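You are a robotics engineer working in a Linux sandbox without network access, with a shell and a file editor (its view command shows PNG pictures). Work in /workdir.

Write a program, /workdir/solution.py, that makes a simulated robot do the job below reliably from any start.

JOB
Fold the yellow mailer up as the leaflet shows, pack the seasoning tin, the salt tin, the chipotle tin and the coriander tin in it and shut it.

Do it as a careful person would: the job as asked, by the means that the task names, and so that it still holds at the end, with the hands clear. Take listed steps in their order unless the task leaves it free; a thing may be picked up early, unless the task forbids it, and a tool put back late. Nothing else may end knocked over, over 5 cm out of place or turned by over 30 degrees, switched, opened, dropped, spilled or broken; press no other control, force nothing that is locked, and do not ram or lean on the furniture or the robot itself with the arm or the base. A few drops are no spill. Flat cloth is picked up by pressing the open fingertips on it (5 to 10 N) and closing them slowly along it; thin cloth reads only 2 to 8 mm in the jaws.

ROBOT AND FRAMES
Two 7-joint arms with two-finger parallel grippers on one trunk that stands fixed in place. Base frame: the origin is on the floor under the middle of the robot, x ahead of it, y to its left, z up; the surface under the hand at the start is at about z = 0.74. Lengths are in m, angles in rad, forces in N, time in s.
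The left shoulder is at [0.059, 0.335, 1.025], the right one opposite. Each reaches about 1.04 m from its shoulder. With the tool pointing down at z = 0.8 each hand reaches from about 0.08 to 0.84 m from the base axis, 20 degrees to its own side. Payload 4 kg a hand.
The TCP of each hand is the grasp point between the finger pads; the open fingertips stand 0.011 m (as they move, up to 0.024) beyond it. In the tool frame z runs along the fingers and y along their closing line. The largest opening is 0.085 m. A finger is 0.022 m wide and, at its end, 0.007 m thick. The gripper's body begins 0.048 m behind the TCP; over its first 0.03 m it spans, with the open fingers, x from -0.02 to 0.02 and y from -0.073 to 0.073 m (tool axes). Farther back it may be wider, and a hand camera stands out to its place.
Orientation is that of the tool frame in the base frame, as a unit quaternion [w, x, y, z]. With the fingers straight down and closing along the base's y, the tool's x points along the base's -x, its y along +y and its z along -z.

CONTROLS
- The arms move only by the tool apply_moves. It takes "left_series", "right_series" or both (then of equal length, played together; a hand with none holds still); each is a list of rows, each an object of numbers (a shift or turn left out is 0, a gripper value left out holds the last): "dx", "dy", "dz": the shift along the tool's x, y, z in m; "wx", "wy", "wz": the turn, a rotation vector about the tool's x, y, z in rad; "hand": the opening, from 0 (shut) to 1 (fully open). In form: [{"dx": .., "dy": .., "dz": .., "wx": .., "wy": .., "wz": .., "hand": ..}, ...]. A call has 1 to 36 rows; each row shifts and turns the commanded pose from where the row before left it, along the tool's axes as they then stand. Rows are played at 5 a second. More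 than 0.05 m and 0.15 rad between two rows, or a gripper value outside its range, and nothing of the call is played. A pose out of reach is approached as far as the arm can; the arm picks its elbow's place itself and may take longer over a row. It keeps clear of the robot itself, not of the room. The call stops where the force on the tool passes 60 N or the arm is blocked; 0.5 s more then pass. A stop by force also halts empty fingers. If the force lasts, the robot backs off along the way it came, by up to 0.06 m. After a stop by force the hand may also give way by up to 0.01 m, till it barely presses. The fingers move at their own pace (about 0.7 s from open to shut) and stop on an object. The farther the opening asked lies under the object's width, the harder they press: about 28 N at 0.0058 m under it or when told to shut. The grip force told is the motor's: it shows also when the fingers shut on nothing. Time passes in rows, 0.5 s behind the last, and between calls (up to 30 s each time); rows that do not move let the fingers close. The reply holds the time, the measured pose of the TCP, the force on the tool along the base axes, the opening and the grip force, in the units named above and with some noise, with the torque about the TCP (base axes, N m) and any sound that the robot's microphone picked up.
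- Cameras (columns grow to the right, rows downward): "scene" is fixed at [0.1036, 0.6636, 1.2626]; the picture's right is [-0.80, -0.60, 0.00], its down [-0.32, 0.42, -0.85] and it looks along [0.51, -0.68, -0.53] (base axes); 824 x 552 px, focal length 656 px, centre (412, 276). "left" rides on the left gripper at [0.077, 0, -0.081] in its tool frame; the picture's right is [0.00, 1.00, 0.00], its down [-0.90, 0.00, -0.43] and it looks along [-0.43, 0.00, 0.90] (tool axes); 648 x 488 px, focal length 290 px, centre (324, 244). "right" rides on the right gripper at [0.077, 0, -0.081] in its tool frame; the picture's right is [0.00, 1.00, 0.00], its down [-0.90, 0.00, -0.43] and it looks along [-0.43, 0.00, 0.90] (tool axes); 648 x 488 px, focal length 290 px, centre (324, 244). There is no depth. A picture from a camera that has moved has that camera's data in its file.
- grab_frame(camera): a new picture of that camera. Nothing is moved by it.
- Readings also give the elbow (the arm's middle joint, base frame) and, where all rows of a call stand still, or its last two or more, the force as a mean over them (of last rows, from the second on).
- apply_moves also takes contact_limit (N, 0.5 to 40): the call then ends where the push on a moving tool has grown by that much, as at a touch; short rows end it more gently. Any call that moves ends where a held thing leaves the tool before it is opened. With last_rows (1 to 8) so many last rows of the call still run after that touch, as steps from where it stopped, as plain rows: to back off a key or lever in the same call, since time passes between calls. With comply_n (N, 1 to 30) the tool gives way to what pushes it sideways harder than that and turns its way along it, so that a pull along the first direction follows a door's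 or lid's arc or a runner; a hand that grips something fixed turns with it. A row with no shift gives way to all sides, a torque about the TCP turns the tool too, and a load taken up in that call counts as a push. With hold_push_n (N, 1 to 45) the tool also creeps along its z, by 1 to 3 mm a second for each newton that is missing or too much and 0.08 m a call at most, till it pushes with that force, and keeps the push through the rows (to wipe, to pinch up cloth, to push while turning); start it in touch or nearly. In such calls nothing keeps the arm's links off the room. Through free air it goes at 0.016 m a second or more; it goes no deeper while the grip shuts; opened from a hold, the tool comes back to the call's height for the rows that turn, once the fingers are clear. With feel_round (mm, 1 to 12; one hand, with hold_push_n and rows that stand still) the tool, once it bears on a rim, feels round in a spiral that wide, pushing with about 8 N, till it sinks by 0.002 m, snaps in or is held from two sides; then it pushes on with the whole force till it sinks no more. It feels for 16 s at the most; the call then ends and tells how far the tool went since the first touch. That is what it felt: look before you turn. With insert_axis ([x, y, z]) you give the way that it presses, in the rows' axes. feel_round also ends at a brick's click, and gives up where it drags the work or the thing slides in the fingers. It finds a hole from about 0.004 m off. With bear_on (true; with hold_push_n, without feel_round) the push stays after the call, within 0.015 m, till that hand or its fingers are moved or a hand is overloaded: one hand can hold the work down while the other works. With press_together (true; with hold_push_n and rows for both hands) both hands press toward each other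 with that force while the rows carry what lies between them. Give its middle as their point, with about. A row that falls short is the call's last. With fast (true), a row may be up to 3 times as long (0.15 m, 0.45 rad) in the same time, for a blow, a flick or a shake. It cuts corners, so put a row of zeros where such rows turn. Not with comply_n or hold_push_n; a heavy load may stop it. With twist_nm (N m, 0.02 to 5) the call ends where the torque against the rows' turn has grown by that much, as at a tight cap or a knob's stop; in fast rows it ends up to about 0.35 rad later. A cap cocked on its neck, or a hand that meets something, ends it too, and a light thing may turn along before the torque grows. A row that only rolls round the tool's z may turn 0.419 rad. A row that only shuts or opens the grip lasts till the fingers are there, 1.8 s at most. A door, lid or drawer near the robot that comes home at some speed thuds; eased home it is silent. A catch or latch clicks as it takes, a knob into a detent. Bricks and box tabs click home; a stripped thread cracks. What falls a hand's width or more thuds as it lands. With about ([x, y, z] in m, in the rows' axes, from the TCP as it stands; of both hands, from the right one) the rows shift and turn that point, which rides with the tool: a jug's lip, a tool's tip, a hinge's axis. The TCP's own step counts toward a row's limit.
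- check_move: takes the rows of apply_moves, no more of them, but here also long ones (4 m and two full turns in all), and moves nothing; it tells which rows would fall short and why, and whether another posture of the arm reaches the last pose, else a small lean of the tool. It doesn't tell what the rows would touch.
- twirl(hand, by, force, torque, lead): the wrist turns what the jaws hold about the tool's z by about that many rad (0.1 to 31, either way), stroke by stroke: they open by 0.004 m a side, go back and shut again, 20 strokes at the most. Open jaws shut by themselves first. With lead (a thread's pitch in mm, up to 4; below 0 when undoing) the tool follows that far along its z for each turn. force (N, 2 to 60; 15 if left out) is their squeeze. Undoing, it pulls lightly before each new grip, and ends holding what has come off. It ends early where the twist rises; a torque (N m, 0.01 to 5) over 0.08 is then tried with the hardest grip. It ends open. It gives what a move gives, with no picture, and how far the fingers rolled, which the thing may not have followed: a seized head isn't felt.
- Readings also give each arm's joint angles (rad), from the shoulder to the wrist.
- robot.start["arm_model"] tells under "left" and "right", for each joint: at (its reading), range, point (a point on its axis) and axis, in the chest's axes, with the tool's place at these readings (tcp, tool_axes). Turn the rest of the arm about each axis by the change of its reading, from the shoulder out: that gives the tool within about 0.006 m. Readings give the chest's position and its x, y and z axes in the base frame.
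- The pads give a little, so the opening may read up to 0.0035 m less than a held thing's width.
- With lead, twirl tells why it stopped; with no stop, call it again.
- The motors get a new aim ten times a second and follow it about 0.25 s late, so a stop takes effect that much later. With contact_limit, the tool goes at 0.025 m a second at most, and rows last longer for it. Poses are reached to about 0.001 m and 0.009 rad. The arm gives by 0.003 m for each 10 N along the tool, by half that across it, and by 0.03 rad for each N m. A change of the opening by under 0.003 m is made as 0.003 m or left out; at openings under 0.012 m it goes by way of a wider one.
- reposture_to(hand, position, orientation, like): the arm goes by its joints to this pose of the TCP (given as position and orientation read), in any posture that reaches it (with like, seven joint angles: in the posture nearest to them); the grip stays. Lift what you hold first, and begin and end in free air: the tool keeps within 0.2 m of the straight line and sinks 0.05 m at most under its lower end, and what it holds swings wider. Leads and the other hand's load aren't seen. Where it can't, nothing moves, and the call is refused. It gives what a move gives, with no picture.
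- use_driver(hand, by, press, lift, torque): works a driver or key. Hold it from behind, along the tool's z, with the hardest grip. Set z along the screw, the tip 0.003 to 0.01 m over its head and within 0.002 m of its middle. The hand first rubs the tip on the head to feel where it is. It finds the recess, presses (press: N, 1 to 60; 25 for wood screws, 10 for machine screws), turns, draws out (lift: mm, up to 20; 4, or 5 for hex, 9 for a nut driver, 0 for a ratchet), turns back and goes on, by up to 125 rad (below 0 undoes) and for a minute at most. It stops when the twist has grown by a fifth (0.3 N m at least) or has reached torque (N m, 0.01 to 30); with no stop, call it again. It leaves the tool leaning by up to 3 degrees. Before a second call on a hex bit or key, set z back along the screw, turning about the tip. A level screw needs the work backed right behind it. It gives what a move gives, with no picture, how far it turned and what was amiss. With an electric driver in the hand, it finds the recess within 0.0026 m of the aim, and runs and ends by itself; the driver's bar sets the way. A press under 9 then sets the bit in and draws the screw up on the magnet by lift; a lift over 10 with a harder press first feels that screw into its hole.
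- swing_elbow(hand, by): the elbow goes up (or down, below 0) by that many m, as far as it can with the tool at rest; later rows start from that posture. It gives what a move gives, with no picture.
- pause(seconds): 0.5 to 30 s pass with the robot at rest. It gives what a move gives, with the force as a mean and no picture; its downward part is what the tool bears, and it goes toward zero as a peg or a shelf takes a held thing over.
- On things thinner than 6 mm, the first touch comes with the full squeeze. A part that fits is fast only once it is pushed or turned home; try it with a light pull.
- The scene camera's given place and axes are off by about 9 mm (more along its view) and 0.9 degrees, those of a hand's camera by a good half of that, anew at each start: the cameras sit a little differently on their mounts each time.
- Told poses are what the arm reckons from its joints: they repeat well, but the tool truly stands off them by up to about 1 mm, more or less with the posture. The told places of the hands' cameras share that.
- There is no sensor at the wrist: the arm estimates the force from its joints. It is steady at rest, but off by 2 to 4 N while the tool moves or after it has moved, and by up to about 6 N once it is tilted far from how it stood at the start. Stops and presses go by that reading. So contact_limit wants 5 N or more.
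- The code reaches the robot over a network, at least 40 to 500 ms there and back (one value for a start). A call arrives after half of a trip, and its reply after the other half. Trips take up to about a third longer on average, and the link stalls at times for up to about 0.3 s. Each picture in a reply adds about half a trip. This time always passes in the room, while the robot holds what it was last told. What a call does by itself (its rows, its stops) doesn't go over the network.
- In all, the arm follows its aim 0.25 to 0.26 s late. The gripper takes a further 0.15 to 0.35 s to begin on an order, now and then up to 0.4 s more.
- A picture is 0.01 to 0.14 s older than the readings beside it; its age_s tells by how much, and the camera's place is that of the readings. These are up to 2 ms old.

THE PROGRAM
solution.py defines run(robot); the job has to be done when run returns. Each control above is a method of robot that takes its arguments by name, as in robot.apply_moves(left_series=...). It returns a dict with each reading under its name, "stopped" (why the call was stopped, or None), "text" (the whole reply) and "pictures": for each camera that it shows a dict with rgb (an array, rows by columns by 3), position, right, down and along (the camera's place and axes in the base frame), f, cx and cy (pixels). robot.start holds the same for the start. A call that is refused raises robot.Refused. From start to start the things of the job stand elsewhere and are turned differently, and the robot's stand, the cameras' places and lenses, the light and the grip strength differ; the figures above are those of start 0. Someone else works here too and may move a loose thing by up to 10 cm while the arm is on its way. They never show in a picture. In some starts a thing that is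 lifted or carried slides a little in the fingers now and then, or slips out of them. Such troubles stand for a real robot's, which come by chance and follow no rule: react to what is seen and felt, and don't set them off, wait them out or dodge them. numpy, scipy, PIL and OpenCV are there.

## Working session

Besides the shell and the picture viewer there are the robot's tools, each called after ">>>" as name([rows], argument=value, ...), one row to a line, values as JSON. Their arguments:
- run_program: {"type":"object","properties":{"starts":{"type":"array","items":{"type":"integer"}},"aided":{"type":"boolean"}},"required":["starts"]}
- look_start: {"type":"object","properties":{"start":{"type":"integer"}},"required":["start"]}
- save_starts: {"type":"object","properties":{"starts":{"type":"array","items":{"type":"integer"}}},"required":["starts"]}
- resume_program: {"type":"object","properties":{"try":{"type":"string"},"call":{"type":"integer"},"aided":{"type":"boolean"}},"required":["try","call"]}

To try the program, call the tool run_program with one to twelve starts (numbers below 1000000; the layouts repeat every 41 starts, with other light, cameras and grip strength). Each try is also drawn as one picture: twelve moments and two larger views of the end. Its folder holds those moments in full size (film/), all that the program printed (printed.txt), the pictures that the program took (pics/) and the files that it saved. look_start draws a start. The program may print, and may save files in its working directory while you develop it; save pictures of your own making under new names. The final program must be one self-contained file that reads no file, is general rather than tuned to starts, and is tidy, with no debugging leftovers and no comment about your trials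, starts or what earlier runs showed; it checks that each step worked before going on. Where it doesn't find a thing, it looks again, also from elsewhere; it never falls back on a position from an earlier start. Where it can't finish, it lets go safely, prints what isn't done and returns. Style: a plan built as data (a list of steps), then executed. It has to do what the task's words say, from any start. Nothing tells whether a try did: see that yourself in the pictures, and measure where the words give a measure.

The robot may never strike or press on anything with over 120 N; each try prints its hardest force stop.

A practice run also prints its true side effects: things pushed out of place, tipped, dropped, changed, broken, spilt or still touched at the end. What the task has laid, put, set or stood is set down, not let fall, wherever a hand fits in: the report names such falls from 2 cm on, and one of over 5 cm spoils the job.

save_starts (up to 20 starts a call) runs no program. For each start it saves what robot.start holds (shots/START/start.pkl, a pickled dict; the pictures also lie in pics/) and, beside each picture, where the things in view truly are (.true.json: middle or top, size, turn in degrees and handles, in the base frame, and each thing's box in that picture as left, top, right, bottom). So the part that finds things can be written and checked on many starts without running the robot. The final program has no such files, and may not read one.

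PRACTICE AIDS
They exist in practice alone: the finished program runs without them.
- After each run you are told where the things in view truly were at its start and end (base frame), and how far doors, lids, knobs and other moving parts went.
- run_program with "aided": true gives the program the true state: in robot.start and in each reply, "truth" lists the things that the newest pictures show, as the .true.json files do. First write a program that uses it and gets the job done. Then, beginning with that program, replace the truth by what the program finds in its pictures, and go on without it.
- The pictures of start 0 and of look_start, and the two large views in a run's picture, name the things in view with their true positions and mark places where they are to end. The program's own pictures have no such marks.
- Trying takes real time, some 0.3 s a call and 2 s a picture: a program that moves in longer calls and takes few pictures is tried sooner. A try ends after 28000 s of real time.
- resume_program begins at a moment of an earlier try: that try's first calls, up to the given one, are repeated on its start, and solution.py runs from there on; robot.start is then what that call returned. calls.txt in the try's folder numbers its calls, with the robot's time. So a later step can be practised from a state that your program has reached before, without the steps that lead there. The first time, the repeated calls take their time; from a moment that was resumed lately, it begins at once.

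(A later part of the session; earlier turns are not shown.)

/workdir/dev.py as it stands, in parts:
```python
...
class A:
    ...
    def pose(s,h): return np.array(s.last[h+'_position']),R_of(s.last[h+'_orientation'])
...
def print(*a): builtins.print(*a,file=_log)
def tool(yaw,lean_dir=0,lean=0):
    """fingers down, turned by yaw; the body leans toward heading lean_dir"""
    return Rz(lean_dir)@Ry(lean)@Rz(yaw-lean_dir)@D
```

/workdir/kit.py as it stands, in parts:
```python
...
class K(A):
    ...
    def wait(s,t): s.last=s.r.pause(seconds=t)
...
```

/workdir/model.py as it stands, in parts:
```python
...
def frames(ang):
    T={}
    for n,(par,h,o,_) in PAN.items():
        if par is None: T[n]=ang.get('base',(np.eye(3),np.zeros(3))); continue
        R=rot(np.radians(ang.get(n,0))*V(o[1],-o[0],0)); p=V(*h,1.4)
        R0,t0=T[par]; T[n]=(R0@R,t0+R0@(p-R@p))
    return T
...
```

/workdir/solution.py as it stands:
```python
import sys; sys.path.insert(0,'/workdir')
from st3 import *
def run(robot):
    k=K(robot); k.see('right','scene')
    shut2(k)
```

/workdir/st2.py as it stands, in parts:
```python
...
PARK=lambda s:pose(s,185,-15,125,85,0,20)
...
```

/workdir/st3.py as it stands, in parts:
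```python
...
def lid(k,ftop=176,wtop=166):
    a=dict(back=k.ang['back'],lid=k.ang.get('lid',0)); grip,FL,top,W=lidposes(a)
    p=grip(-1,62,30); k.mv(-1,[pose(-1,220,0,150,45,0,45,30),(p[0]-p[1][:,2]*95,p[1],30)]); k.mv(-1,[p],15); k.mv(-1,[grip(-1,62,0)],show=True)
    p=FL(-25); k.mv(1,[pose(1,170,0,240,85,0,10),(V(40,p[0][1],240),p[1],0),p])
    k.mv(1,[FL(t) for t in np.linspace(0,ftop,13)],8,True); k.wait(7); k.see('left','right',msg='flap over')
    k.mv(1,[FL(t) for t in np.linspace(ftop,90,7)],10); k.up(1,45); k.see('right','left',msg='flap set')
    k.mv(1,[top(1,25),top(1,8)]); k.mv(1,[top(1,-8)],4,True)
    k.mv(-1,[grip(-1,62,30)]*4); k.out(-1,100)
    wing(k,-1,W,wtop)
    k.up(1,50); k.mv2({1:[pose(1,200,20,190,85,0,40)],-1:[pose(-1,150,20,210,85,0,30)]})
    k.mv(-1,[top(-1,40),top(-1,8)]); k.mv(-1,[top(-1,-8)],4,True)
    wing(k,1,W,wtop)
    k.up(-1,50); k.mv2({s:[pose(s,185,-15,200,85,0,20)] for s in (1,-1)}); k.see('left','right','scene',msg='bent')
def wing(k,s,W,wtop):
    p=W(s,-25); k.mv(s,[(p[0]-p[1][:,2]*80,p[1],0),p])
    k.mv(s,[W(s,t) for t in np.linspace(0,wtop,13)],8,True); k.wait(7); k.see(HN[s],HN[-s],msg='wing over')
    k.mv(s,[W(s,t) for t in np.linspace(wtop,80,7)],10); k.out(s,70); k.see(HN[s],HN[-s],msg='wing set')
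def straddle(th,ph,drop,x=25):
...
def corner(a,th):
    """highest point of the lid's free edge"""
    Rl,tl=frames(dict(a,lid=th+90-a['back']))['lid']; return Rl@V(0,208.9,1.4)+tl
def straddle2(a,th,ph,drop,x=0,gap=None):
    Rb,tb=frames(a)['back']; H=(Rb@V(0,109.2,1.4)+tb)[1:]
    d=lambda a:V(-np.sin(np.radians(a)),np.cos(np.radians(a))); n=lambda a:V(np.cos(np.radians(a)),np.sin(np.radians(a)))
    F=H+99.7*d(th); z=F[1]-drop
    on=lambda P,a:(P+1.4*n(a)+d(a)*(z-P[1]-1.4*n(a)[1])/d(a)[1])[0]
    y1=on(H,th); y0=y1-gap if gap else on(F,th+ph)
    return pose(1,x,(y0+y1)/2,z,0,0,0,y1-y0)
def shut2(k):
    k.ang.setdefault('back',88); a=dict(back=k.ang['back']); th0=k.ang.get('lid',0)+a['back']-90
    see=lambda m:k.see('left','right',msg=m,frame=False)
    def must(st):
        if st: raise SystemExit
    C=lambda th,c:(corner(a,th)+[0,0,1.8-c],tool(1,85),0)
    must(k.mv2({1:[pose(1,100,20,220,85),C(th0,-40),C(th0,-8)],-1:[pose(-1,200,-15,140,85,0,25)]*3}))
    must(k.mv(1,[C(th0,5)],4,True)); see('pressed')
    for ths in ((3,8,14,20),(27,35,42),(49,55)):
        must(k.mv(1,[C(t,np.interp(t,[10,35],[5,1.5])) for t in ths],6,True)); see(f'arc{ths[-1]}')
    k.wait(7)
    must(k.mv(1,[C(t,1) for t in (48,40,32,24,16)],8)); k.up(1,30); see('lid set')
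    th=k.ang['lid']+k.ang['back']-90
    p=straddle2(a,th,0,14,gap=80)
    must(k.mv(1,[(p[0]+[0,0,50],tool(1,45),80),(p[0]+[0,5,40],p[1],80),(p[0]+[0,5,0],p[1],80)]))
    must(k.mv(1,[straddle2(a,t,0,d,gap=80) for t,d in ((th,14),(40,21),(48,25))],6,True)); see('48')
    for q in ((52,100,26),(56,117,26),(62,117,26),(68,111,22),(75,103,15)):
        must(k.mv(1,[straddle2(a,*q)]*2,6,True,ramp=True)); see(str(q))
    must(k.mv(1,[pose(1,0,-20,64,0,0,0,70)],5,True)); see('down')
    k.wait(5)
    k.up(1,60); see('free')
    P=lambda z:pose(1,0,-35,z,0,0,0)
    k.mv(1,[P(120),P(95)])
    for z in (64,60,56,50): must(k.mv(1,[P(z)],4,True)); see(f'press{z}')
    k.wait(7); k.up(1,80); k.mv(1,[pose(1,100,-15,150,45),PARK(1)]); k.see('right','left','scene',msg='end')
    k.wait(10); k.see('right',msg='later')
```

View /workdir/pics/m.png

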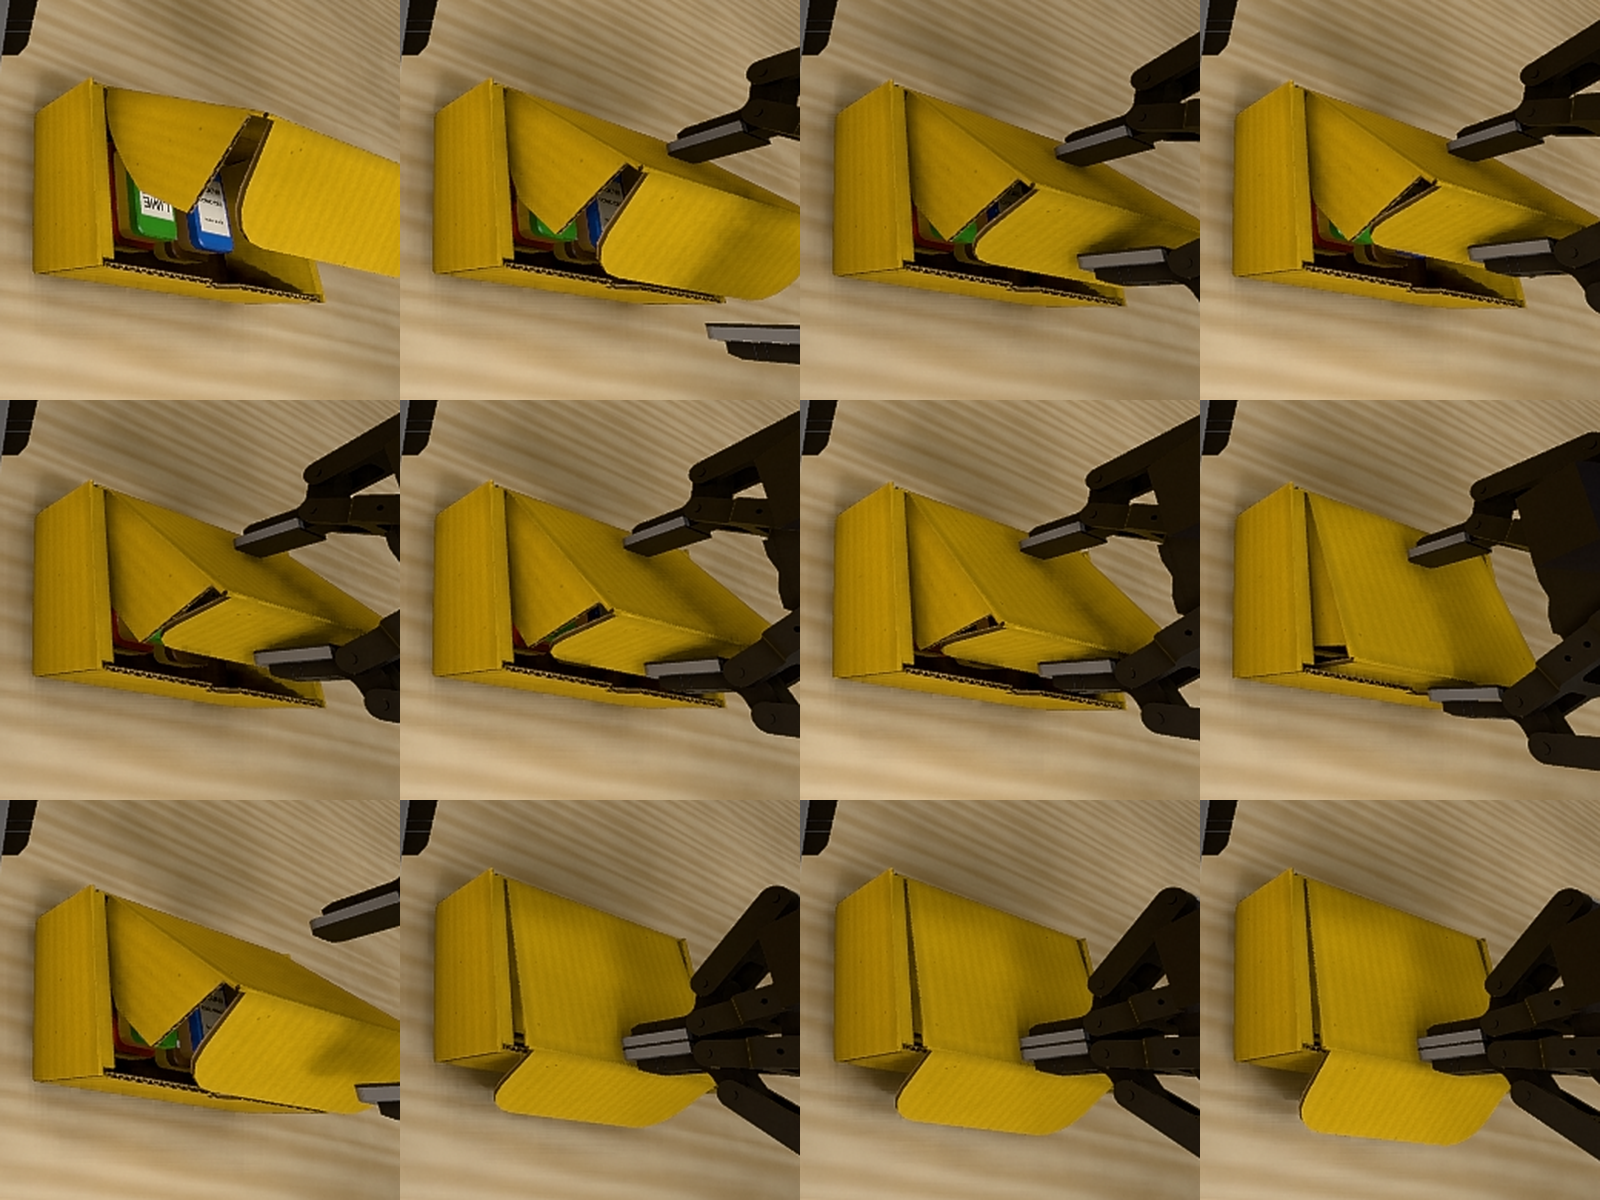

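```bash
cd /workdir
cat >> st3.py <<'E'
def shut3(k):
    k.ang.setdefault('back',90.5); a=dict(back=k.ang['back']); th0=k.ang.get('lid',0)+a['back']-90
    see=lambda m:k.see('left',msg=m,frame=False)
    def must(st):
        if st and 'held' not in st: raise SystemExit
    C=lambda th,c:(corner(a,th)+[0,0,1.8-c],tool(1,85),0)
    must(k.mv2({1:[pose(1,100,20,220,85),C(th0,-40),C(th0,-8)],-1:[pose(-1,200,-15,140,85,0,25)]*3}))
    must(k.mv(1,[C(t,np.interp(t,[10,35],[5,1.5])) for t in (th0,3,8,14,20,27,35,42,49,56)],6,True))
    k.wait(5)
    must(k.mv(1,[C(t,1) for t in (48,40,32,24,16)],8)); k.up(1,30); see('lid set')
    th=k.ang['lid']+k.ang['back']-90
    p=straddle2(a,th,0,14,gap=80)
    must(k.mv(1,[(p[0]+[0,0,50],tool(1,45),80),(p[0]+[0,5,40],p[1],80),(p[0]+[0,5,0],p[1],80)]))
    must(k.mv(1,[straddle2(a,t,0,d,gap=80) for t,d in ((th,14),(40,21),(48,25))],6,True)); see('48')
    for q in ((52,112,24),(58,113,24),(66,110,21)):
        must(k.mv(1,[straddle2(a,*q)]*2,6,True,ramp=True)); see(str(q))
    for y,z,g in ((-24,74,72),(-26,66,76),(-26,60,76),(-26,55,76),(-26,50,76)):
        must(k.mv(1,[pose(1,0,y,z,0,0,0,g)]*2,4,True)); see('down')
    k.wait(7)
    k.up(1,15,step=4); see('eased'); k.up(1,60); see('free')
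    k.mv(1,[pose(1,100,-15,150,45),PARK(1)]); k.see('right','left','scene',msg='end')
    k.wait(10); k.see('right',msg='later')
E
sed -i 's/shut2(k)/shut3(k)/' solution.py
```

```text
(no output)
```

>>> resume_program(try="runs/042_start0", call=411, aided=true)

```text
start 0: the program ran to its end; ended at 832 s after 39 calls; force stops 0; side effects: none; picture: runs/046_start0/film.png
truly, at the start (base frame, m): yellow mailer middle [0.487, 0.023, 0.741], turned -69.0 degrees; seasoning tin middle [0.431, 0.333, 0.749], turned -157.0 degrees; yellow mailer inside top [0.491, 0.025, 0.743], turned -69.0 degrees; salt tin middle [0.565, 0.308, 0.749], turned 136.0 degrees; chipotle tin middle [0.502, -0.334, 0.749], turned -171.0 degrees; coriander tin middle [0.654, -0.383, 0.749], turned -150.0 degrees; yellow mailer right inner wall middle [0.552, -0.146, 0.741], turned to -0.0 degrees (shut 90.0, open 0.0); yellow mailer right wall top middle [0.54, -0.117, 0.741], turned to -0.0 degrees (shut 90.0, open 0.0); yellow mailer right front ear middle [0.451, -0.105, 0.741], turned to -0.0 degrees (shut 90.0, open 0.0); yellow mailer right outer wall middle [0.529, -0.086, 0.741], turned to -0.0 degrees (shut 90.0, open 0.0); yellow mailer right back ear middle [0.599, -0.049, 0.741], turned to 0.0 degrees (shut 90.0, open 0.0); yellow mailer left back ear middle [0.523, 0.152, 0.741], turned to 0.0 degrees (shut 90.0, open 0.0); yellow mailer left wall top middle [0.434, 0.163, 0.741], turned to -0.0 degrees (shut 90.0, open 0.0); yellow mailer left outer wall middle [0.445, 0.133, 0.741], turned to -0.0 degrees (shut 90.0, open 0.0); yellow mailer left inner wall middle [0.423, 0.193, 0.741], turned to -0.0 degrees (shut 90.0, open 0.0);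 yellow mailer left lid wing middle [0.601, 0.172, 0.741], turned to 0.0 degrees (shut 90.0, open 0.0)
truly, at the end (base frame, m): yellow mailer middle [0.446, 0.009, 0.741], turned -90.0 degrees; seasoning tin middle [0.451, 0.035, 0.752], turned 90.0 degrees; salt tin middle [0.45, 0.034, 0.77], turned 90.0 degrees; chipotle tin middle [0.45, -0.015, 0.752], turned -90.0 degrees; coriander tin middle [0.45, -0.018, 0.77], turned -90.0 degrees; yellow mailer right wall top middle [0.446, -0.076, 0.8], turned to 80.1 degrees (shut 90.0, open 0.0); yellow mailer right lid wing middle [0.444, -0.065, 0.813], turned to 96.9 degrees (shut 90.0, open 0.0); yellow mailer right outer wall middle [0.446, -0.079, 0.771], turned to 89.6 degrees (shut 90.0, open 0.0); yellow mailer left wall top middle [0.446, 0.094, 0.8], turned to 83.5 degrees (shut 90.0, open 0.0); yellow mailer right inner wall middle [0.446, -0.072, 0.772], turned to 99.1 degrees (shut 90.0, open 0.0); yellow mailer left lid wing middle [0.444, 0.083, 0.813], turned to 98.3 degrees (shut 90.0, open 0.0); yellow mailer left outer wall middle [0.446, 0.098, 0.771], turned to 89.6 degrees (shut 90.0, open 0.0); yellow mailer left inner wall middle [0.446, 0.09, 0.772], turned to 95.8 degrees (shut 90.0, open 0.0); yellow mailer tuck flap middle [0.398, 0.009, 0.844], turned to 77.0 degrees (shut 90.0, open 0.0); yellow mailer lid middle [0.457, 0.009, 0.83], turned to 51.3 degrees (shut 90.0, open 0.0); yellow mailer front wall middle [0.395, 0.009, 0.77], turned to 90.8 degrees (shut 90.0, open 0.0)
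truly, parts that move: yellow mailer right inner wall turns from 90 (shut) to 0 (open) degrees: -0 at the start, -0 to 99.1 on the way, 99.1 at the end; yellow mailer right wall top turns from 90 (shut) to 0 (open) degrees: -0 at the start, -0 to 80.1 on the way, 80.1 at the end; yellow mailer right front ear turns from 90 (shut) to 0 (open) degrees: -0 at the start, -0 to -0 on the way, -0 at the end; yellow mailer right outer wall turns from 90 (shut) to 0 (open) degrees: -0 at the start, -0 to 89.6 on the way, 89.6 at the end; yellow mailer right back ear turns from 90 (shut) to 0 (open) degrees: 0 at the start, 0 to 89.4 on the way, 89.4 at the end; yellow mailer left back ear turns from 90 (shut) to 0 (open) degrees: 0 at the start, 0 to 0 on the way, 0 at the end; yellow mailer left wall top turns from 90 (shut) to 0 (open) degrees: -0 at the start, -0 to 83.5 on the way, 83.5 at the end; yellow mailer left outer wall turns from 90 (shut) to 0 (open) degrees: -0 at the start, -0 to 89.6 on the way, 89.6 at the end
```

```bash
cd /workdir && ./L | sed -E 's/(bear|fear|inner|outer|top)[LR]=-?[0-9]+ ?//g'
```

```text
/workdir/runs/046_start0
  [] [0.452, 0.008, 0.741] -90.0  flap=94 wingL=98 wingR=97
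t=764  r (-0.1,-32.5,116.6) e(-0.1,-0.7,1.3) F(1.3,-0.7,3.0) g0.0 
  [lid set] [0.452, 0.008, 0.741] -90.0  back=91 flap=93 front=90 lid=31 wingL=98 wingR=97
t=781  r (0.0,-33.7,102.0) e(-0.0,-0.4,0.9) F(-0.8,0.4,1.4) g80.5 
  [48] [0.452, 0.008, 0.741] -90.0  back=91 flap=93 front=90 lid=45 wingL=98 wingR=97
t=783  r (-0.3,-16.3,97.7) e(-0.3,-1.0,1.1) F(0.4,-2.2,2.2) g41.6 
  [(52, 112, 24)] [0.451, 0.009, 0.741] -90.0  back=91 flap=111 front=90 lid=48 wingL=98 wingR=97
t=786  r (-0.5,-16.7,91.0) e(-0.5,-1.0,2.9) F(0.5,-1.4,5.0) g47.1 
  [(58, 113, 24)] [0.451, 0.009, 0.741] -90.0  back=91 flap=110 front=90 lid=52 wingL=98 wingR=97
t=788  r (-1.1,-16.6,81.5) e(-1.1,-0.4,2.6) F(-0.1,-0.5,5.7) g54.1 
  [(66, 110, 21)] [0.451, 0.009, 0.741] -90.0  back=91 flap=112 front=90 lid=60 wingL=98 wingR=97
t=791  r (-0.3,-24.0,76.5) e(-0.3,-0.1,2.2) F(-0.4,0.6,4.7) g72.9 
  [down] [0.451, 0.009, 0.741] -90.0  back=91 flap=93 front=90 lid=64 wingL=98 wingR=97
t=793  r (-0.5,-25.9,69.2) e(-0.5,0.0,2.7) F(0.9,1.5,4.8) g77.5 
  [down] [0.451, 0.009, 0.741] -90.0  back=91 flap=86 front=90 lid=74 wingL=98 wingR=97
t=796  r (-0.3,-25.1,64.9) e(-0.2,0.8,4.0) F(1.2,2.2,6.7) g78.4 
  [down] [0.451, 0.009, 0.741] -90.0  back=91 flap=77 front=90 lid=79 wingL=98 wingR=97
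t=798  r (-0.4,-23.7,62.1) e(-0.3,2.1,6.0) F(0.1,3.2,8.8) g79.1 
  [down] [0.451, 0.009, 0.741] -90.0  back=91 flap=72 front=90 lid=82 wingL=98 wingR=97
t=800  r (-0.9,-23.2,58.1) e(-0.9,2.5,7.1) F(-0.1,3.1,11.4) g78.9 
  [down] [0.446, 0.009, 0.741] -90.0  back=91 flap=68 front=91 lid=84 wingL=98 wingR=97
  (held thing stop)
  [eased] [0.446, 0.009, 0.741] -90.0  back=91 flap=75 front=91 lid=77 wingL=98 wingR=97
  [free] [0.446, 0.009, 0.741] -90.0  back=91 flap=77 front=91 lid=51 wingL=98 wingR=97
  [end] [0.446, 0.009, 0.741] -90.0  back=91 flap=77 front=91 lid=51 wingL=98 wingR=97
  [later] [0.446, 0.009, 0.741] -90.0  back=91 flap=77 front=91 lid=51 wingL=98 wingR=97
```

```bash
cd /workdir && python3 - <<'E'
s=open('st3.py').read()
old=s[s.rindex("    for q in ((52,112,24)"):s.rindex("    k.wait(7)\n    k.up(1,15")]
new='''    S=lambda y1,y0,z:pose(1,0,(y0+y1)/2,z,0,0,0,y1-y0)
    for q in ((8,-37,94),(9,-39,85),(9,-41,77),(9,-45,70),(9,-66,66),(9,-66,60),(9,-66,55),(9,-66,50)):
        must(k.mv(1,[S(*q)]*2,4,True,ramp=True)); see(str(q))
'''
open('st3.py','w').write(s.replace(old,new))
E
```

```text
(no output)
```

>>> resume_program(try="runs/042_start0", call=411, aided=true)

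```text
start 0: the program ran to its end; ended at 832 s after 38 calls; force stops 0; side effects: none; picture: runs/047_start0/film.png
truly, at the start (base frame, m): yellow mailer middle [0.487, 0.023, 0.741], turned -69.0 degrees; seasoning tin middle [0.431, 0.333, 0.749], turned -157.0 degrees; yellow mailer inside top [0.491, 0.025, 0.743], turned -69.0 degrees; salt tin middle [0.565, 0.308, 0.749], turned 136.0 degrees; chipotle tin middle [0.502, -0.334, 0.749], turned -171.0 degrees; coriander tin middle [0.654, -0.383, 0.749], turned -150.0 degrees; yellow mailer right inner wall middle [0.552, -0.146, 0.741], turned to -0.0 degrees (shut 90.0, open 0.0); yellow mailer right wall top middle [0.54, -0.117, 0.741], turned to -0.0 degrees (shut 90.0, open 0.0); yellow mailer right front ear middle [0.451, -0.105, 0.741], turned to -0.0 degrees (shut 90.0, open 0.0); yellow mailer right outer wall middle [0.529, -0.086, 0.741], turned to -0.0 degrees (shut 90.0, open 0.0); yellow mailer right back ear middle [0.599, -0.049, 0.741], turned to 0.0 degrees (shut 90.0, open 0.0); yellow mailer left back ear middle [0.523, 0.152, 0.741], turned to 0.0 degrees (shut 90.0, open 0.0); yellow mailer left wall top middle [0.434, 0.163, 0.741], turned to -0.0 degrees (shut 90.0, open 0.0); yellow mailer left outer wall middle [0.445, 0.133, 0.741], turned to -0.0 degrees (shut 90.0, open 0.0); yellow mailer left inner wall middle [0.423, 0.193, 0.741], turned to -0.0 degrees (shut 90.0, open 0.0); yellow mailer left lid wing middle [0.601, 0.172, 0.741], turned to 0.0 degrees (shut 90.0, open 0.0)
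truly, at the end (base frame, m): yellow mailer middle [0.449, 0.008, 0.741], turned -90.0 degrees; seasoning tin middle [0.453, 0.034, 0.752], turned 91.0 degrees; salt tin middle [0.453, 0.032, 0.77], turned 90.0 degrees; chipotle tin middle [0.453, -0.016, 0.752], turned -89.0 degrees; coriander tin middle [0.453, -0.019, 0.77], turned -89.0 degrees; yellow mailer right wall top middle [0.45, -0.077, 0.8], turned to 80.1 degrees (shut 90.0, open 0.0); yellow mailer right lid wing middle [0.446, -0.067, 0.796], turned to 96.9 degrees (shut 90.0, open 0.0); yellow mailer right outer wall middle [0.45, -0.081, 0.771], turned to 89.6 degrees (shut 90.0, open 0.0); yellow mailer right inner wall middle [0.45, -0.073, 0.772], turned to 99.1 degrees (shut 90.0, open 0.0); yellow mailer left wall top middle [0.449, 0.093, 0.8], turned to 83.5 degrees (shut 90.0, open 0.0); yellow mailer left lid wing middle [0.445, 0.082, 0.796], turned to 98.3 degrees (shut 90.0, open 0.0); yellow mailer left outer wall middle [0.449, 0.096, 0.771], turned to 89.5 degrees (shut 90.0, open 0.0); yellow mailer left inner wall middle [0.449, 0.089, 0.772], turned to 95.8 degrees (shut 90.0, open 0.0); yellow mailer lid middle [0.452, 0.008, 0.816], turned to 69.5 degrees (shut 90.0, open 0.0); yellow mailer tuck flap middle [0.403, 0.008, 0.807], turned to 103.4 degrees (shut 90.0, open 0.0); yellow mailer front wall middle [0.397, 0.008, 0.77], turned to 89.3 degrees (shut 90.0, open 0.0)
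truly, parts that move: yellow mailer right inner wall turns from 90 (shut) to 0 (open) degrees: -0 at the start, -0 to 99.1 on the way, 99.1 at the end; yellow mailer right wall top turns from 90 (shut) to 0 (open) degrees: -0 at the start, -0 to 80.1 on the way, 80.1 at the end; yellow mailer right front ear turns from 90 (shut) to 0 (open) degrees: -0 at the start, -0 to -0 on the way, -0 at the end; yellow mailer right outer wall turns from 90 (shut) to 0 (open) degrees: -0 at the start, -0 to 89.6 on the way, 89.6 at the end; yellow mailer right back ear turns from 90 (shut) to 0 (open) degrees: 0 at the start, 0 to 89.4 on the way, 89.4 at the end; yellow mailer left back ear turns from 90 (shut) to 0 (open) degrees: 0 at the start, 0 to 0 on the way, 0 at the end; yellow mailer left wall top turns from 90 (shut) to 0 (open) degrees: -0 at the start, -0 to 83.5 on the way, 83.5 at the end; yellow mailer left outer wall turns from 90 (shut) to 0 (open) degrees: -0 at the start, -0 to 89.6 on the way, 89.5 at the end
```

```bash
cd /workdir && ./L | sed -E 's/(bear|fear|inner|outer|top)[LR]=-?[0-9]+ ?//g'
```

```text
/workdir/runs/047_start0
  [] [0.452, 0.008, 0.741] -90.0  flap=94 wingL=98 wingR=97
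t=764  r (-0.5,-32.5,116.2) e(-0.4,-0.7,0.9) F(1.1,-0.5,2.6) g0.0 
  [lid set] [0.452, 0.008, 0.741] -90.0  back=91 flap=93 front=90 lid=31 wingL=98 wingR=97
t=781  r (0.0,-33.6,102.4) e(-0.0,-0.3,1.3) F(-0.1,0.5,1.8) g80.5 
  [48] [0.452, 0.008, 0.741] -90.0  back=91 flap=93 front=90 lid=45 wingL=98 wingR=97
t=784  r (-0.7,-15.5,94.7) e(-0.7,-0.9,0.6) F(-0.1,-1.8,1.0) g45.3 
  [(8, -37, 94)] [0.45, 0.008, 0.741] -90.0  back=91 flap=112 front=90 lid=48 wingL=98 wingR=97
t=787  r (-0.3,-15.2,87.5) e(-0.4,-0.3,2.5) F(0.9,-0.8,4.7) g48.3 
  [(9, -39, 85)] [0.45, 0.008, 0.741] -90.0  back=91 flap=116 front=90 lid=54 wingL=98 wingR=97
t=790  r (-0.4,-15.9,81.4) e(-0.4,-0.1,3.9) F(-0.7,-0.8,8.5) g52.4 
  [(9, -41, 77)] [0.45, 0.008, 0.741] -90.0  back=91 flap=116 front=90 lid=60 wingL=98 wingR=97
t=792  r (-0.7,-17.1,75.6) e(-0.7,0.5,5.3) F(1.6,-1.0,10.1) g55.7 
  [(9, -45, 70)] [0.45, 0.008, 0.741] -90.0  back=91 flap=114 front=90 lid=66 wingL=98 wingR=97
t=795  r (-0.3,-28.1,68.3) e(-0.4,0.3,2.0) F(0.6,1.8,3.3) g75.9 
  [(9, -66, 66)] [0.449, 0.008, 0.741] -90.0  back=91 flap=101 front=89 lid=76 wingL=98 wingR=97
t=797  r (-0.2,-28.3,62.2) e(-0.3,0.1,1.7) F(-0.3,1.5,3.5) g76.4 
  [(9, -66, 60)] [0.449, 0.008, 0.741] -90.0  back=91 flap=95 front=89 lid=84 wingL=98 wingR=97
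t=800  r (-0.3,-28.2,57.4) e(-0.4,0.2,1.9) F(0.5,0.6,3.8) g76.4 
  [(9, -66, 55)] [0.449, 0.008, 0.741] -90.0  back=91 flap=94 front=89 lid=91 wingL=98 wingR=97
t=802  r (-0.5,-25.8,55.5) e(-0.5,2.5,4.7) F(0.6,2.6,7.9) g77.5 
  [(9, -66, 50)] [0.449, 0.008, 0.741] -90.0  back=91 flap=94 front=89 lid=91 wingL=98 wingR=97
  [eased] [0.449, 0.008, 0.741] -90.0  back=91 flap=97 front=89 lid=82 wingL=98 wingR=97
  [free] [0.449, 0.008, 0.741] -90.0  back=91 flap=103 front=89 lid=70 wingL=98 wingR=97
  [end] [0.449, 0.008, 0.741] -90.0  back=91 flap=103 front=89 lid=70 wingL=98 wingR=97
  [later] [0.449, 0.008, 0.741] -90.0  back=91 flap=103 front=89 lid=70 wingL=98 wingR=97
```

```bash
cd /workdir
cat >> st3.py <<'E'
def shut4(k):
    a=dict(back=k.ang['back']); th0=k.ang.get('lid',0)+a['back']-90
    see=lambda m:k.see('left',msg=m,frame=False)
    def must(st):
        if st and 'held' not in st: raise SystemExit
    C=lambda th,c:(corner(a,th)+[0,0,1.8-c],tool(1,85),0)
    must(k.mv2({1:[pose(1,100,20,220,85),C(th0,-40),C(th0,-15)],-1:[pose(-1,200,-15,140,85,0,25)]*3}))
    for ths in ((th0,),(3,8,14,20),(27,35,42),(49,56)):
        must(k.mv(1,[C(t,np.interp(t,[10,35],[5,1.5])) for t in ths],6,True)); see(f'arc{ths[-1]}')
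    k.wait(5)
    must(k.mv(1,[C(t,1) for t in (48,40,32,24,16)],8)); k.up(1,30); see('lid set')
    S=lambda y1,y0,z:pose(1,0,(y0+y1)/2,z,0,0,0,y1-y0)
    p=S(11,-70,140)
    must(k.mv(1,[(p[0]+[0,0,30],tool(1,45),81),(p[0]+[0,0,20],p[1],81),p]))
    for q in ((9,-70,115),(9,-64,102),(9,-52,98),(8,-39,94),(9,-41,85),(9,-43,77),(9,-46,70),(9,-66,66),(9,-66,60),(9,-66,53)):
        must(k.mv(1,[S(*q)]*2,4,True,ramp=True)); see(str(q))
    k.wait(7)
    k.up(1,15,step=4); see('eased'); k.up(1,60); see('free')
    k.mv(1,[pose(1,100,-15,150,45),PARK(1)]); k.see('right','left','scene',msg='end')
    k.wait(20); k.see('right',msg='later')
E
sed -i 's/np.linspace(ftop,90,7)/np.linspace(ftop,45,7)/; s/np.linspace(wtop,80,7)/np.linspace(wtop,55,7)/; s/8,True); k.wait(7); k.see(.left.,.right.,msg=.flap over.)/8,True); k.see("left","right",msg="flap over")/' st3.py
cat > solution.py <<'E'
import sys; sys.path.insert(0,'/workdir')
from st3 import *
def run(robot):
    k=K(robot); k.ang['back']=90; k.see('right','left','scene')
    lid(k,112,132)
    shut4(k)
E
```

```text
(no output)
```

>>> resume_program(try="runs/041_start0", call=366, aided=true)

```text
start 0: the program ran to its end; ended at 766 s after 53 calls; force stops 1, the hardest at 61 N; side effects: gift flap is still touched; picture: runs/048_start0/film.png
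truly, at the start (base frame, m): yellow mailer middle [0.487, 0.023, 0.741], turned -69.0 degrees; seasoning tin middle [0.431, 0.333, 0.749], turned -157.0 degrees; yellow mailer inside top [0.491, 0.025, 0.743], turned -69.0 degrees; salt tin middle [0.565, 0.308, 0.749], turned 136.0 degrees; chipotle tin middle [0.502, -0.334, 0.749], turned -171.0 degrees; coriander tin middle [0.654, -0.383, 0.749], turned -150.0 degrees; yellow mailer right inner wall middle [0.552, -0.146, 0.741], turned to -0.0 degrees (shut 90.0, open 0.0); yellow mailer right wall top middle [0.54, -0.117, 0.741], turned to -0.0 degrees (shut 90.0, open 0.0); yellow mailer right front ear middle [0.451, -0.105, 0.741], turned to -0.0 degrees (shut 90.0, open 0.0); yellow mailer right outer wall middle [0.529, -0.086, 0.741], turned to -0.0 degrees (shut 90.0, open 0.0); yellow mailer right back ear middle [0.599, -0.049, 0.741], turned to 0.0 degrees (shut 90.0, open 0.0); yellow mailer left back ear middle [0.523, 0.152, 0.741], turned to 0.0 degrees (shut 90.0, open 0.0); yellow mailer left wall top middle [0.434, 0.163, 0.741], turned to -0.0 degrees (shut 90.0, open 0.0); yellow mailer left outer wall middle [0.445, 0.133, 0.741], turned to -0.0 degrees (shut 90.0, open 0.0); yellow mailer left inner wall middle [0.423, 0.193, 0.741], turned to -0.0 degrees (shut 90.0, open 0.0); yellow mailer left lid wing middle [0.601, 0.172, 0.741], turned to 0.0 degrees (shut 90.0, open 0.0)
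truly, at the end (base frame, m): yellow mailer middle [0.45, 0.008, 0.742], turned -90.0 degrees; seasoning tin middle [0.453, 0.033, 0.752], turned 90.0 degrees; yellow mailer inside top [0.454, 0.008, 0.743], turned -90.0 degrees; salt tin middle [0.452, 0.032, 0.77], turned 90.0 degrees; chipotle tin middle [0.453, -0.016, 0.752], turned -90.0 degrees; coriander tin middle [0.452, -0.018, 0.77], turned -90.0 degrees; yellow mailer tuck flap middle [0.438, 0.008, 0.891], turned to 71.1 degrees (shut 90.0, open 0.0); yellow mailer lid middle [0.481, 0.008, 0.846], turned to 20.4 degrees (shut 90.0, open 0.0); yellow mailer right lid wing middle [0.462, -0.074, 0.839], turned to 76.8 degrees (shut 90.0, open 0.0); yellow mailer left lid wing middle [0.463, 0.091, 0.839], turned to 74.2 degrees (shut 90.0, open 0.0); yellow mailer right wall top middle [0.449, -0.077, 0.799], turned to 94.9 degrees (shut 90.0, open 0.0); yellow mailer left wall top middle [0.45, 0.093, 0.799], turned to 94.9 degrees (shut 90.0, open 0.0); yellow mailer front wall middle [0.398, 0.008, 0.77], turned to 89.5 degrees (shut 90.0, open 0.0); yellow mailer back wall middle [0.5, 0.008, 0.771], turned to 91.3 degrees (shut 90.0, open 0.0); yellow mailer right inner wall middle [0.449, -0.073, 0.771], turned to 84.4 degrees (shut 90.0, open 0.0); yellow mailer left inner wall middle [0.45, 0.089, 0.771], turned to 84.3 degrees (shut 90.0, open 0.0)
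truly, parts that move: yellow mailer right inner wall turns from 90 (shut) to 0 (open) degrees: -0 at the start, -0 to 99.1 on the way, 84.4 at the end; yellow mailer right wall top turns from 90 (shut) to 0 (open) degrees: -0 at the start, -0 to 96.1 on the way, 94.9 at the end; yellow mailer right front ear turns from 90 (shut) to 0 (open) degrees: -0 at the start, -0 to 89.4 on the way, 89.4 at the end; yellow mailer right outer wall turns from 90 (shut) to 0 (open) degrees: -0 at the start, -0 to 89.6 on the way, 89.6 at the end; yellow mailer right back ear turns from 90 (shut) to 0 (open) degrees: 0 at the start, 0 to 89.4 on the way, 89.4 at the end; yellow mailer left back ear turns from 90 (shut) to 0 (open) degrees: 0 at the start, 0 to 89.4 on the way, 89.4 at the end; yellow mailer left wall top turns from 90 (shut) to 0 (open) degrees: -0 at the start, -0 to 96.1 on the way, 94.9 at the end; yellow mailer left outer wall turns from 90 (shut) to 0 (open) degrees: -0 at the start, -0 to 89.5 on the way, 89.5 at the end
```

```bash
cd /workdir && ./L | sed -E 's/(bear|fear|inner|outer|top)[LR]=-?[0-9]+ ?//g'
```

```text
/workdir/runs/048_start0
  [] [0.45, 0.008, 0.741] -90.0  back=90 
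t=667  l (-61.9,51.4,114.4) e(-0.0,-0.0,-0.5) F(0.7,-1.1,1.9) g2.8 
t=675  r (4.7,12.9,151.3) e(-0.2,0.0,3.6) F(0.1,1.7,5.9) g0.0 
  [flap over] [0.448, 0.009, 0.742] -92.0  back=90 flap=106 wingL=2
  [flap set] [0.45, 0.009, 0.741] -90.0  back=90 flap=57 front=89 
t=685  r (-5.8,50.5,160.2) e(-0.6,-0.9,9.2) F(2.2,-3.2,15.2) g0.0 
t=699  l (-62.5,20.0,101.1) e(-1.4,0.9,0.2) F(-2.2,-0.5,0.2) g0.0 
  [wing over] [0.45, 0.009, 0.742] -90.0  back=90 flap=91 front=89 wingL=127
  [wing set] [0.45, 0.009, 0.742] -90.0  back=90 flap=91 front=89 wingL=75
t=722  l (4.6,52.9,160.2) e(-0.6,1.4,9.2) F(-0.5,-0.6,16.3) g0.0 
t=731  r (61.0,18.5,100.7) e(-0.1,-0.4,-0.3) F(5.1,-2.5,-1.0) g0.0 
  [wing over] [0.45, 0.008, 0.742] -90.0  back=90 flap=89 front=90 wingL=75 wingR=130
  [wing set] [0.451, 0.008, 0.742] -90.0  back=90 flap=89 front=90 wingL=75 wingR=77
  [bent] [0.451, 0.008, 0.741] -90.0  back=90 flap=57 front=90 wingL=75 wingR=77
t=756  r (-0.3,52.5,161.4) e(-0.2,0.6,5.7) F(0.2,-0.0,9.2) g0.0 
  [arc0.0] [0.451, 0.008, 0.741] -90.0  back=90 flap=80 front=90 wingL=75 wingR=77
t=760  r (-0.5,18.5,154.1) e(-0.3,0.7,3.0) F(0.0,1.2,5.9) g0.0 
  [arc20] [0.451, 0.008, 0.741] -90.0  back=91 flap=70 front=90 lid=18 wingL=75 wingR=77
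t=763  r (-0.7,-5.4,151.0) e(-0.4,8.9,17.4) F(1.8,9.3,26.1) g0.0 
  [arc42] [0.45, 0.008, 0.745] -90.0 4 back=91 flap=70 front=90 lid=27 wingL=75 wingR=77
t=766  r (-0.7,-11.0,151.7) e(0.0,0.0,0.0) F(0.3,1.3,0.6) g0.0 ['stopped in row 6 (right hand): the force on the tool passed its limit at 61 N (the readings are from after the stop); the commanded pose is now the measured one']
```

```bash
cd /workdir
sed -i 's/lid(k,112,132)/lid(k,112,163)/' solution.py
```

```text
(no output)
```

>>> resume_program(try="runs/041_start0", call=366, aided=true)

```text
start 0: the program ran to its end; ended at 847 s after 91 calls; force stops 0; side effects: gift flap is still touched; picture: runs/049_start0/film.png
truly, at the start (base frame, m): yellow mailer middle [0.487, 0.023, 0.741], turned -69.0 degrees; seasoning tin middle [0.431, 0.333, 0.749], turned -157.0 degrees; yellow mailer inside top [0.491, 0.025, 0.743], turned -69.0 degrees; salt tin middle [0.565, 0.308, 0.749], turned 136.0 degrees; chipotle tin middle [0.502, -0.334, 0.749], turned -171.0 degrees; coriander tin middle [0.654, -0.383, 0.749], turned -150.0 degrees; yellow mailer right inner wall middle [0.552, -0.146, 0.741], turned to -0.0 degrees (shut 90.0, open 0.0); yellow mailer right wall top middle [0.54, -0.117, 0.741], turned to -0.0 degrees (shut 90.0, open 0.0); yellow mailer right front ear middle [0.451, -0.105, 0.741], turned to -0.0 degrees (shut 90.0, open 0.0); yellow mailer right outer wall middle [0.529, -0.086, 0.741], turned to -0.0 degrees (shut 90.0, open 0.0); yellow mailer right back ear middle [0.599, -0.049, 0.741], turned to 0.0 degrees (shut 90.0, open 0.0); yellow mailer left back ear middle [0.523, 0.152, 0.741], turned to 0.0 degrees (shut 90.0, open 0.0); yellow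 mailer left wall top middle [0.434, 0.163, 0.741], turned to -0.0 degrees (shut 90.0, open 0.0); yellow mailer left outer wall middle [0.445, 0.133, 0.741], turned to -0.0 degrees (shut 90.0, open 0.0); yellow mailer left inner wall middle [0.423, 0.193, 0.741], turned to -0.0 degrees (shut 90.0, open 0.0); yellow mailer left lid wing middle [0.601, 0.172, 0.741], turned to 0.0 degrees (shut 90.0, open 0.0)
truly, at the end (base frame, m): yellow mailer middle [0.401, -0.113, 0.743], turned -5.0 degrees; seasoning tin middle [0.365, -0.1, 0.754], turned -178.0 degrees; yellow mailer inside top [0.401, -0.109, 0.744], turned -5.0 degrees; chipotle tin middle [0.425, -0.101, 0.753], turned -6.0 degrees; yellow mailer tuck flap middle [0.398, -0.167, 0.854], turned to -50.7 degrees (shut 90.0, open 0.0); yellow mailer lid middle [0.402, -0.111, 0.815], turned to 71.8 degrees (shut 90.0, open 0.0); yellow mailer right lid wing middle [0.476, -0.123, 0.794], turned to 95.7 degrees (shut 90.0, open 0.0); yellow mailer right wall top middle [0.487, -0.12, 0.8], turned to 80.1 degrees (shut 90.0, open 0.0); yellow mailer front wall middle [0.397, -0.164, 0.771], turned to 90.3 degrees (shut 90.0, open 0.0); yellow mailer right inner wall middle [0.483, -0.12, 0.773], turned to 99.0 degrees (shut 90.0, open 0.0); yellow mailer right outer wall middle [0.49, -0.12, 0.771], turned to 89.6 degrees (shut 90.0, open 0.0); yellow mailer left lid wing middle [0.326, -0.111, 0.796], turned to 93.7 degrees (shut 90.0, open 0.0); yellow mailer left wall top middle [0.317, -0.106, 0.802], turned to 83.8 degrees (shut 90.0, open 0.0); yellow mailer back wall middle [0.406, -0.062, 0.772], turned to 91.1 degrees (shut 90.0, open 0.0); yellow mailer left inner wall middle [0.32, -0.106, 0.774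], turned to 95.5 degrees (shut 90.0, open 0.0); yellow mailer left outer wall middle [0.313, -0.106, 0.773], turned to 89.6 degrees (shut 90.0, open 0.0)
truly, parts that move: yellow mailer right inner wall turns from 90 (shut) to 0 (open) degrees: -0 at the start, -0 to 99.1 on the way, 99 at the end; yellow mailer right wall top turns from 90 (shut) to 0 (open) degrees: -0 at the start, -0 to 80.1 on the way, 80.1 at the end; yellow mailer right front ear turns from 90 (shut) to 0 (open) degrees: -0 at the start, -0 to 89.4 on the way, 89.4 at the end; yellow mailer right outer wall turns from 90 (shut) to 0 (open) degrees: -0 at the start, -0 to 89.6 on the way, 89.6 at the end; yellow mailer right back ear turns from 90 (shut) to 0 (open) degrees: 0 at the start, 0 to 89.4 on the way, 89.4 at the end; yellow mailer left back ear turns from 90 (shut) to 0 (open) degrees: 0 at the start, 0 to 89.4 on the way, 89.4 at the end; yellow mailer left wall top turns from 90 (shut) to 0 (open) degrees: -0 at the start, -0 to 83.8 on the way, 83.8 at the end; yellow mailer left outer wall turns from 90 (shut) to 0 (open) degrees: -0 at the start, -0 to 89.6 on the way, 89.6 at the end
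```

```bash
cd /workdir && ./L | sed -E 's/(bear|fear|inner|outer|top)[LR]=-?[0-9]+ ?//g' | tail -36
```

```text
  [wing set] [0.45, 0.009, 0.742] -90.0  back=90 flap=88 front=90 wingL=94 wingR=96
  [bent] [0.45, 0.009, 0.741] -90.0  back=90 flap=57 front=90 wingL=94 wingR=96
t=756  r (0.2,51.3,161.0) e(0.3,0.0,5.3) F(0.0,0.0,8.1) g0.0 
  [arc0.29999999999999716] [0.45, 0.009, 0.741] -90.0  back=90 flap=84 front=90 wingL=94 wingR=96
t=759  r (-0.1,18.5,154.6) e(0.0,0.7,3.5) F(-0.5,2.4,3.9) g0.0 
  [arc20] [0.45, 0.009, 0.741] -90.0  back=91 flap=71 front=90 lid=18 wingL=94 wingR=96
t=763  r (0.2,-16.1,134.9) e(0.2,-1.2,1.3) F(-0.1,1.7,0.8) g0.0 
  [arc42] [0.45, 0.009, 0.741] -90.0  back=91 flap=59 front=90 lid=40 wingL=94 wingR=96
t=765  r (0.1,-32.3,116.7) e(0.1,-1.4,1.4) F(0.6,-0.4,4.0) g0.0 
  [arc56] [0.45, 0.009, 0.741] -90.0  back=91 flap=57 front=90 lid=54 wingL=94 wingR=96
  [lid set] [0.45, 0.009, 0.741] -90.0  back=91 flap=57 front=90 lid=31 wingL=94 wingR=96
t=784  r (-0.6,-30.0,116.1) e(-0.6,0.5,0.3) F(0.2,0.6,0.1) g81.2 
  [(9, -70, 115)] [0.45, 0.009, 0.741] -90.0  back=91 flap=57 front=90 lid=35 wingL=94 wingR=96
t=786  r (-0.5,-27.7,106.5) e(-0.5,-0.5,3.7) F(1.3,-1.8,7.6) g75.2 
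  [(9, -64, 102)] [0.45, 0.009, 0.742] -90.0  back=90 flap=58 front=90 lid=42 wingL=94 wingR=96
t=789  r (-0.7,-17.3,110.7) e(-0.6,3.4,10.3) F(2.2,0.4,16.5) g69.9 
  [(9, -52, 98)] [0.45, 0.009, 0.741] -90.0  back=90 flap=72 front=90 lid=34 wingL=94 wingR=96
t=791  r (-0.6,-11.5,110.9) e(-0.5,3.2,11.7) F(2.9,-1.3,18.9) g69.7 
  [(8, -39, 94)] [0.451, 0.009, 0.746] -90.0 5 back=90 flap=73 front=90 lid=39 wingL=94 wingR=96
t=794  r (-0.9,-10.6,101.9) e(-0.7,4.6,10.8) F(1.7,2.1,16.7) g74.3 
  [(9, -41, 85)] [0.453, 0.009, 0.756] -91.0 17 back=90 flap=60 front=90 lid=59 wingL=94 wingR=96
t=796  r (-0.6,-12.3,92.5) e(-0.5,4.1,8.2) F(1.3,3.3,13.4) g78.9 
  [(9, -43, 77)] [0.455, 0.009, 0.763] -91.0 24 back=90 flap=46 front=90 lid=76 wingL=94 wingR=96
t=798  r (-0.9,-14.2,84.8) e(-0.8,3.8,7.3) F(-0.9,3.9,11.3) g81.2 
  [(9, -46, 70)] [0.457, 0.009, 0.766] -91.0 28 back=90 flap=35 front=90 lid=86 wingL=94 wingR=96
t=801  r (-0.9,-27.3,76.8) e(-0.8,0.8,7.8) F(0.7,-2.0,14.7) g83.3 
  [(9, -66, 66)] [0.454, 0.009, 0.759] -91.0 19 back=90 flap=17 front=91 lid=91 wingL=94 wingR=96
t=803  r (-1.3,-27.8,75.4) e(-1.2,0.1,12.3) F(3.1,-6.9,23.1) g83.5 
  [(9, -66, 60)] [0.453, 0.01, 0.758] -91.0 18 back=90 flap=16 front=91 lid=92 wingL=94 wingR=96
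t=806  r (-2.4,-28.7,58.9) e(0.0,0.0,0.0) F(1.2,-1.3,3.8) g75.7 ['stopped in row 3 (right hand): the held thing left the tool; the commanded pose is now the measured one']
  [(9, -66, 53)] [0.483, 0.011, 0.741] -90.0  back=90 flap=-8 front=90 lid=90 wingL=94 wingR=96
  (held thing stop)
  [eased] [0.485, 0.011, 0.741] -90.0  back=90 front=90 lid=80 wingL=94 wingR=96
  [free] [0.485, 0.011, 0.741] -90.0  back=90 front=90 lid=55 wingL=94 wingR=96
  [end] [0.401, -0.113, 0.743] -5.0 1 back=91 flap=-51 front=90 lid=72 wingL=94 wingR=96
  [later] [0.401, -0.113, 0.743] -5.0 1 back=91 flap=-51 front=90 lid=72 wingL=94 wingR=96
```

```bash
cd /workdir
cat >> st3.py <<'E'
def tuck(back,th,ph,w,gap=None,dz=0):
    H=(frames(dict(back=back))['back'][0]@V(0,109.2,1.4)+frames(dict(back=back))['back'][1])[1:]
    d=lambda a:V(-np.sin(np.radians(a)),np.cos(np.radians(a))); n=lambda a:V(np.cos(np.radians(a)),np.sin(np.radians(a)))
    y0,z=H+99.7*d(th)+w*d(th+ph)+1.4*n(th+ph)
    y1=y0+gap if gap else H[0]+(1.4-(z-H[1])*n(th)[1])/n(th)[0]
    print('   ',th,ph,w,np.round([y1,y0,z],1))
    return pose(1,0,(y0+y1)/2,z+dz,0,0,0,y1-y0)
def shut5(k):
    b=k.ang.get('back',90)+.5
    see=lambda m:k.see('left',msg=m,frame=False)
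    def must(st):
        if st and 'held' not in st: raise SystemExit
    p=tuck(b,0,57,30,56,15)
    must(k.mv2({1:[pose(1,100,20,230,45,0,0,56),(p[0]+[0,0,25],p[1],56),p],-1:[pose(-1,200,-15,140,85,0,25)]*3}))
    for q in ((2,80,30,56),(10,85,30,56),(20,78,30,56),(30,73,30,56),(40,72,30,52),(48,76,30),(52,90,29),(54,102,27),(56,112,25),(63,112,24),(71,110,20)):
        must(k.mv(1,[tuck(b,*q,dz=-1.5)]*2,4,True,ramp=True)); see(str(q))
        if abs(k.T['mailer'].get('tilt',0))>6: raise SystemExit
    S=lambda y1,y0,z:pose(1,0,(y0+y1)/2,z,0,0,0,y1-y0)
    for q in ((12,-64,66),(9,-66,60),(9,-66,54)):
        must(k.mv(1,[S(*q)]*2,4,True,ramp=True)); see(str(q))
    k.wait(7)
    k.up(1,15,step=4); see('eased'); k.up(1,140); see('free')
    k.mv(1,[pose(1,100,-15,200,45),PARK(1)]); k.see('right','left','scene',msg='end')
    k.wait(20); k.see('right',msg='later')
E
grep -n "grab_frame" runs/049_start0/calls.txt | tail -28 | head -12
cat > solution.py <<'E'
import sys; sys.path.insert(0,'/workdir')
from st3 import *
def run(robot):
    k=K(robot); k.ang['back']=90; k.see('right','left')
    shut5(k)
E
```

```text
401:401 738.5 s grab_frame
402:402 739.1 s grab_frame
405:405 745.0 s grab_frame
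406:406 745.6 s grab_frame
409:409 750.0 s grab_frame
410:410 750.7 s grab_frame
411:411 751.3 s grab_frame
414:414 756.8 s grab_frame
416:416 759.8 s grab_frame
418:418 763.0 s grab_frame
420:420 765.8 s grab_frame
424:424 777.3 s grab_frame
```

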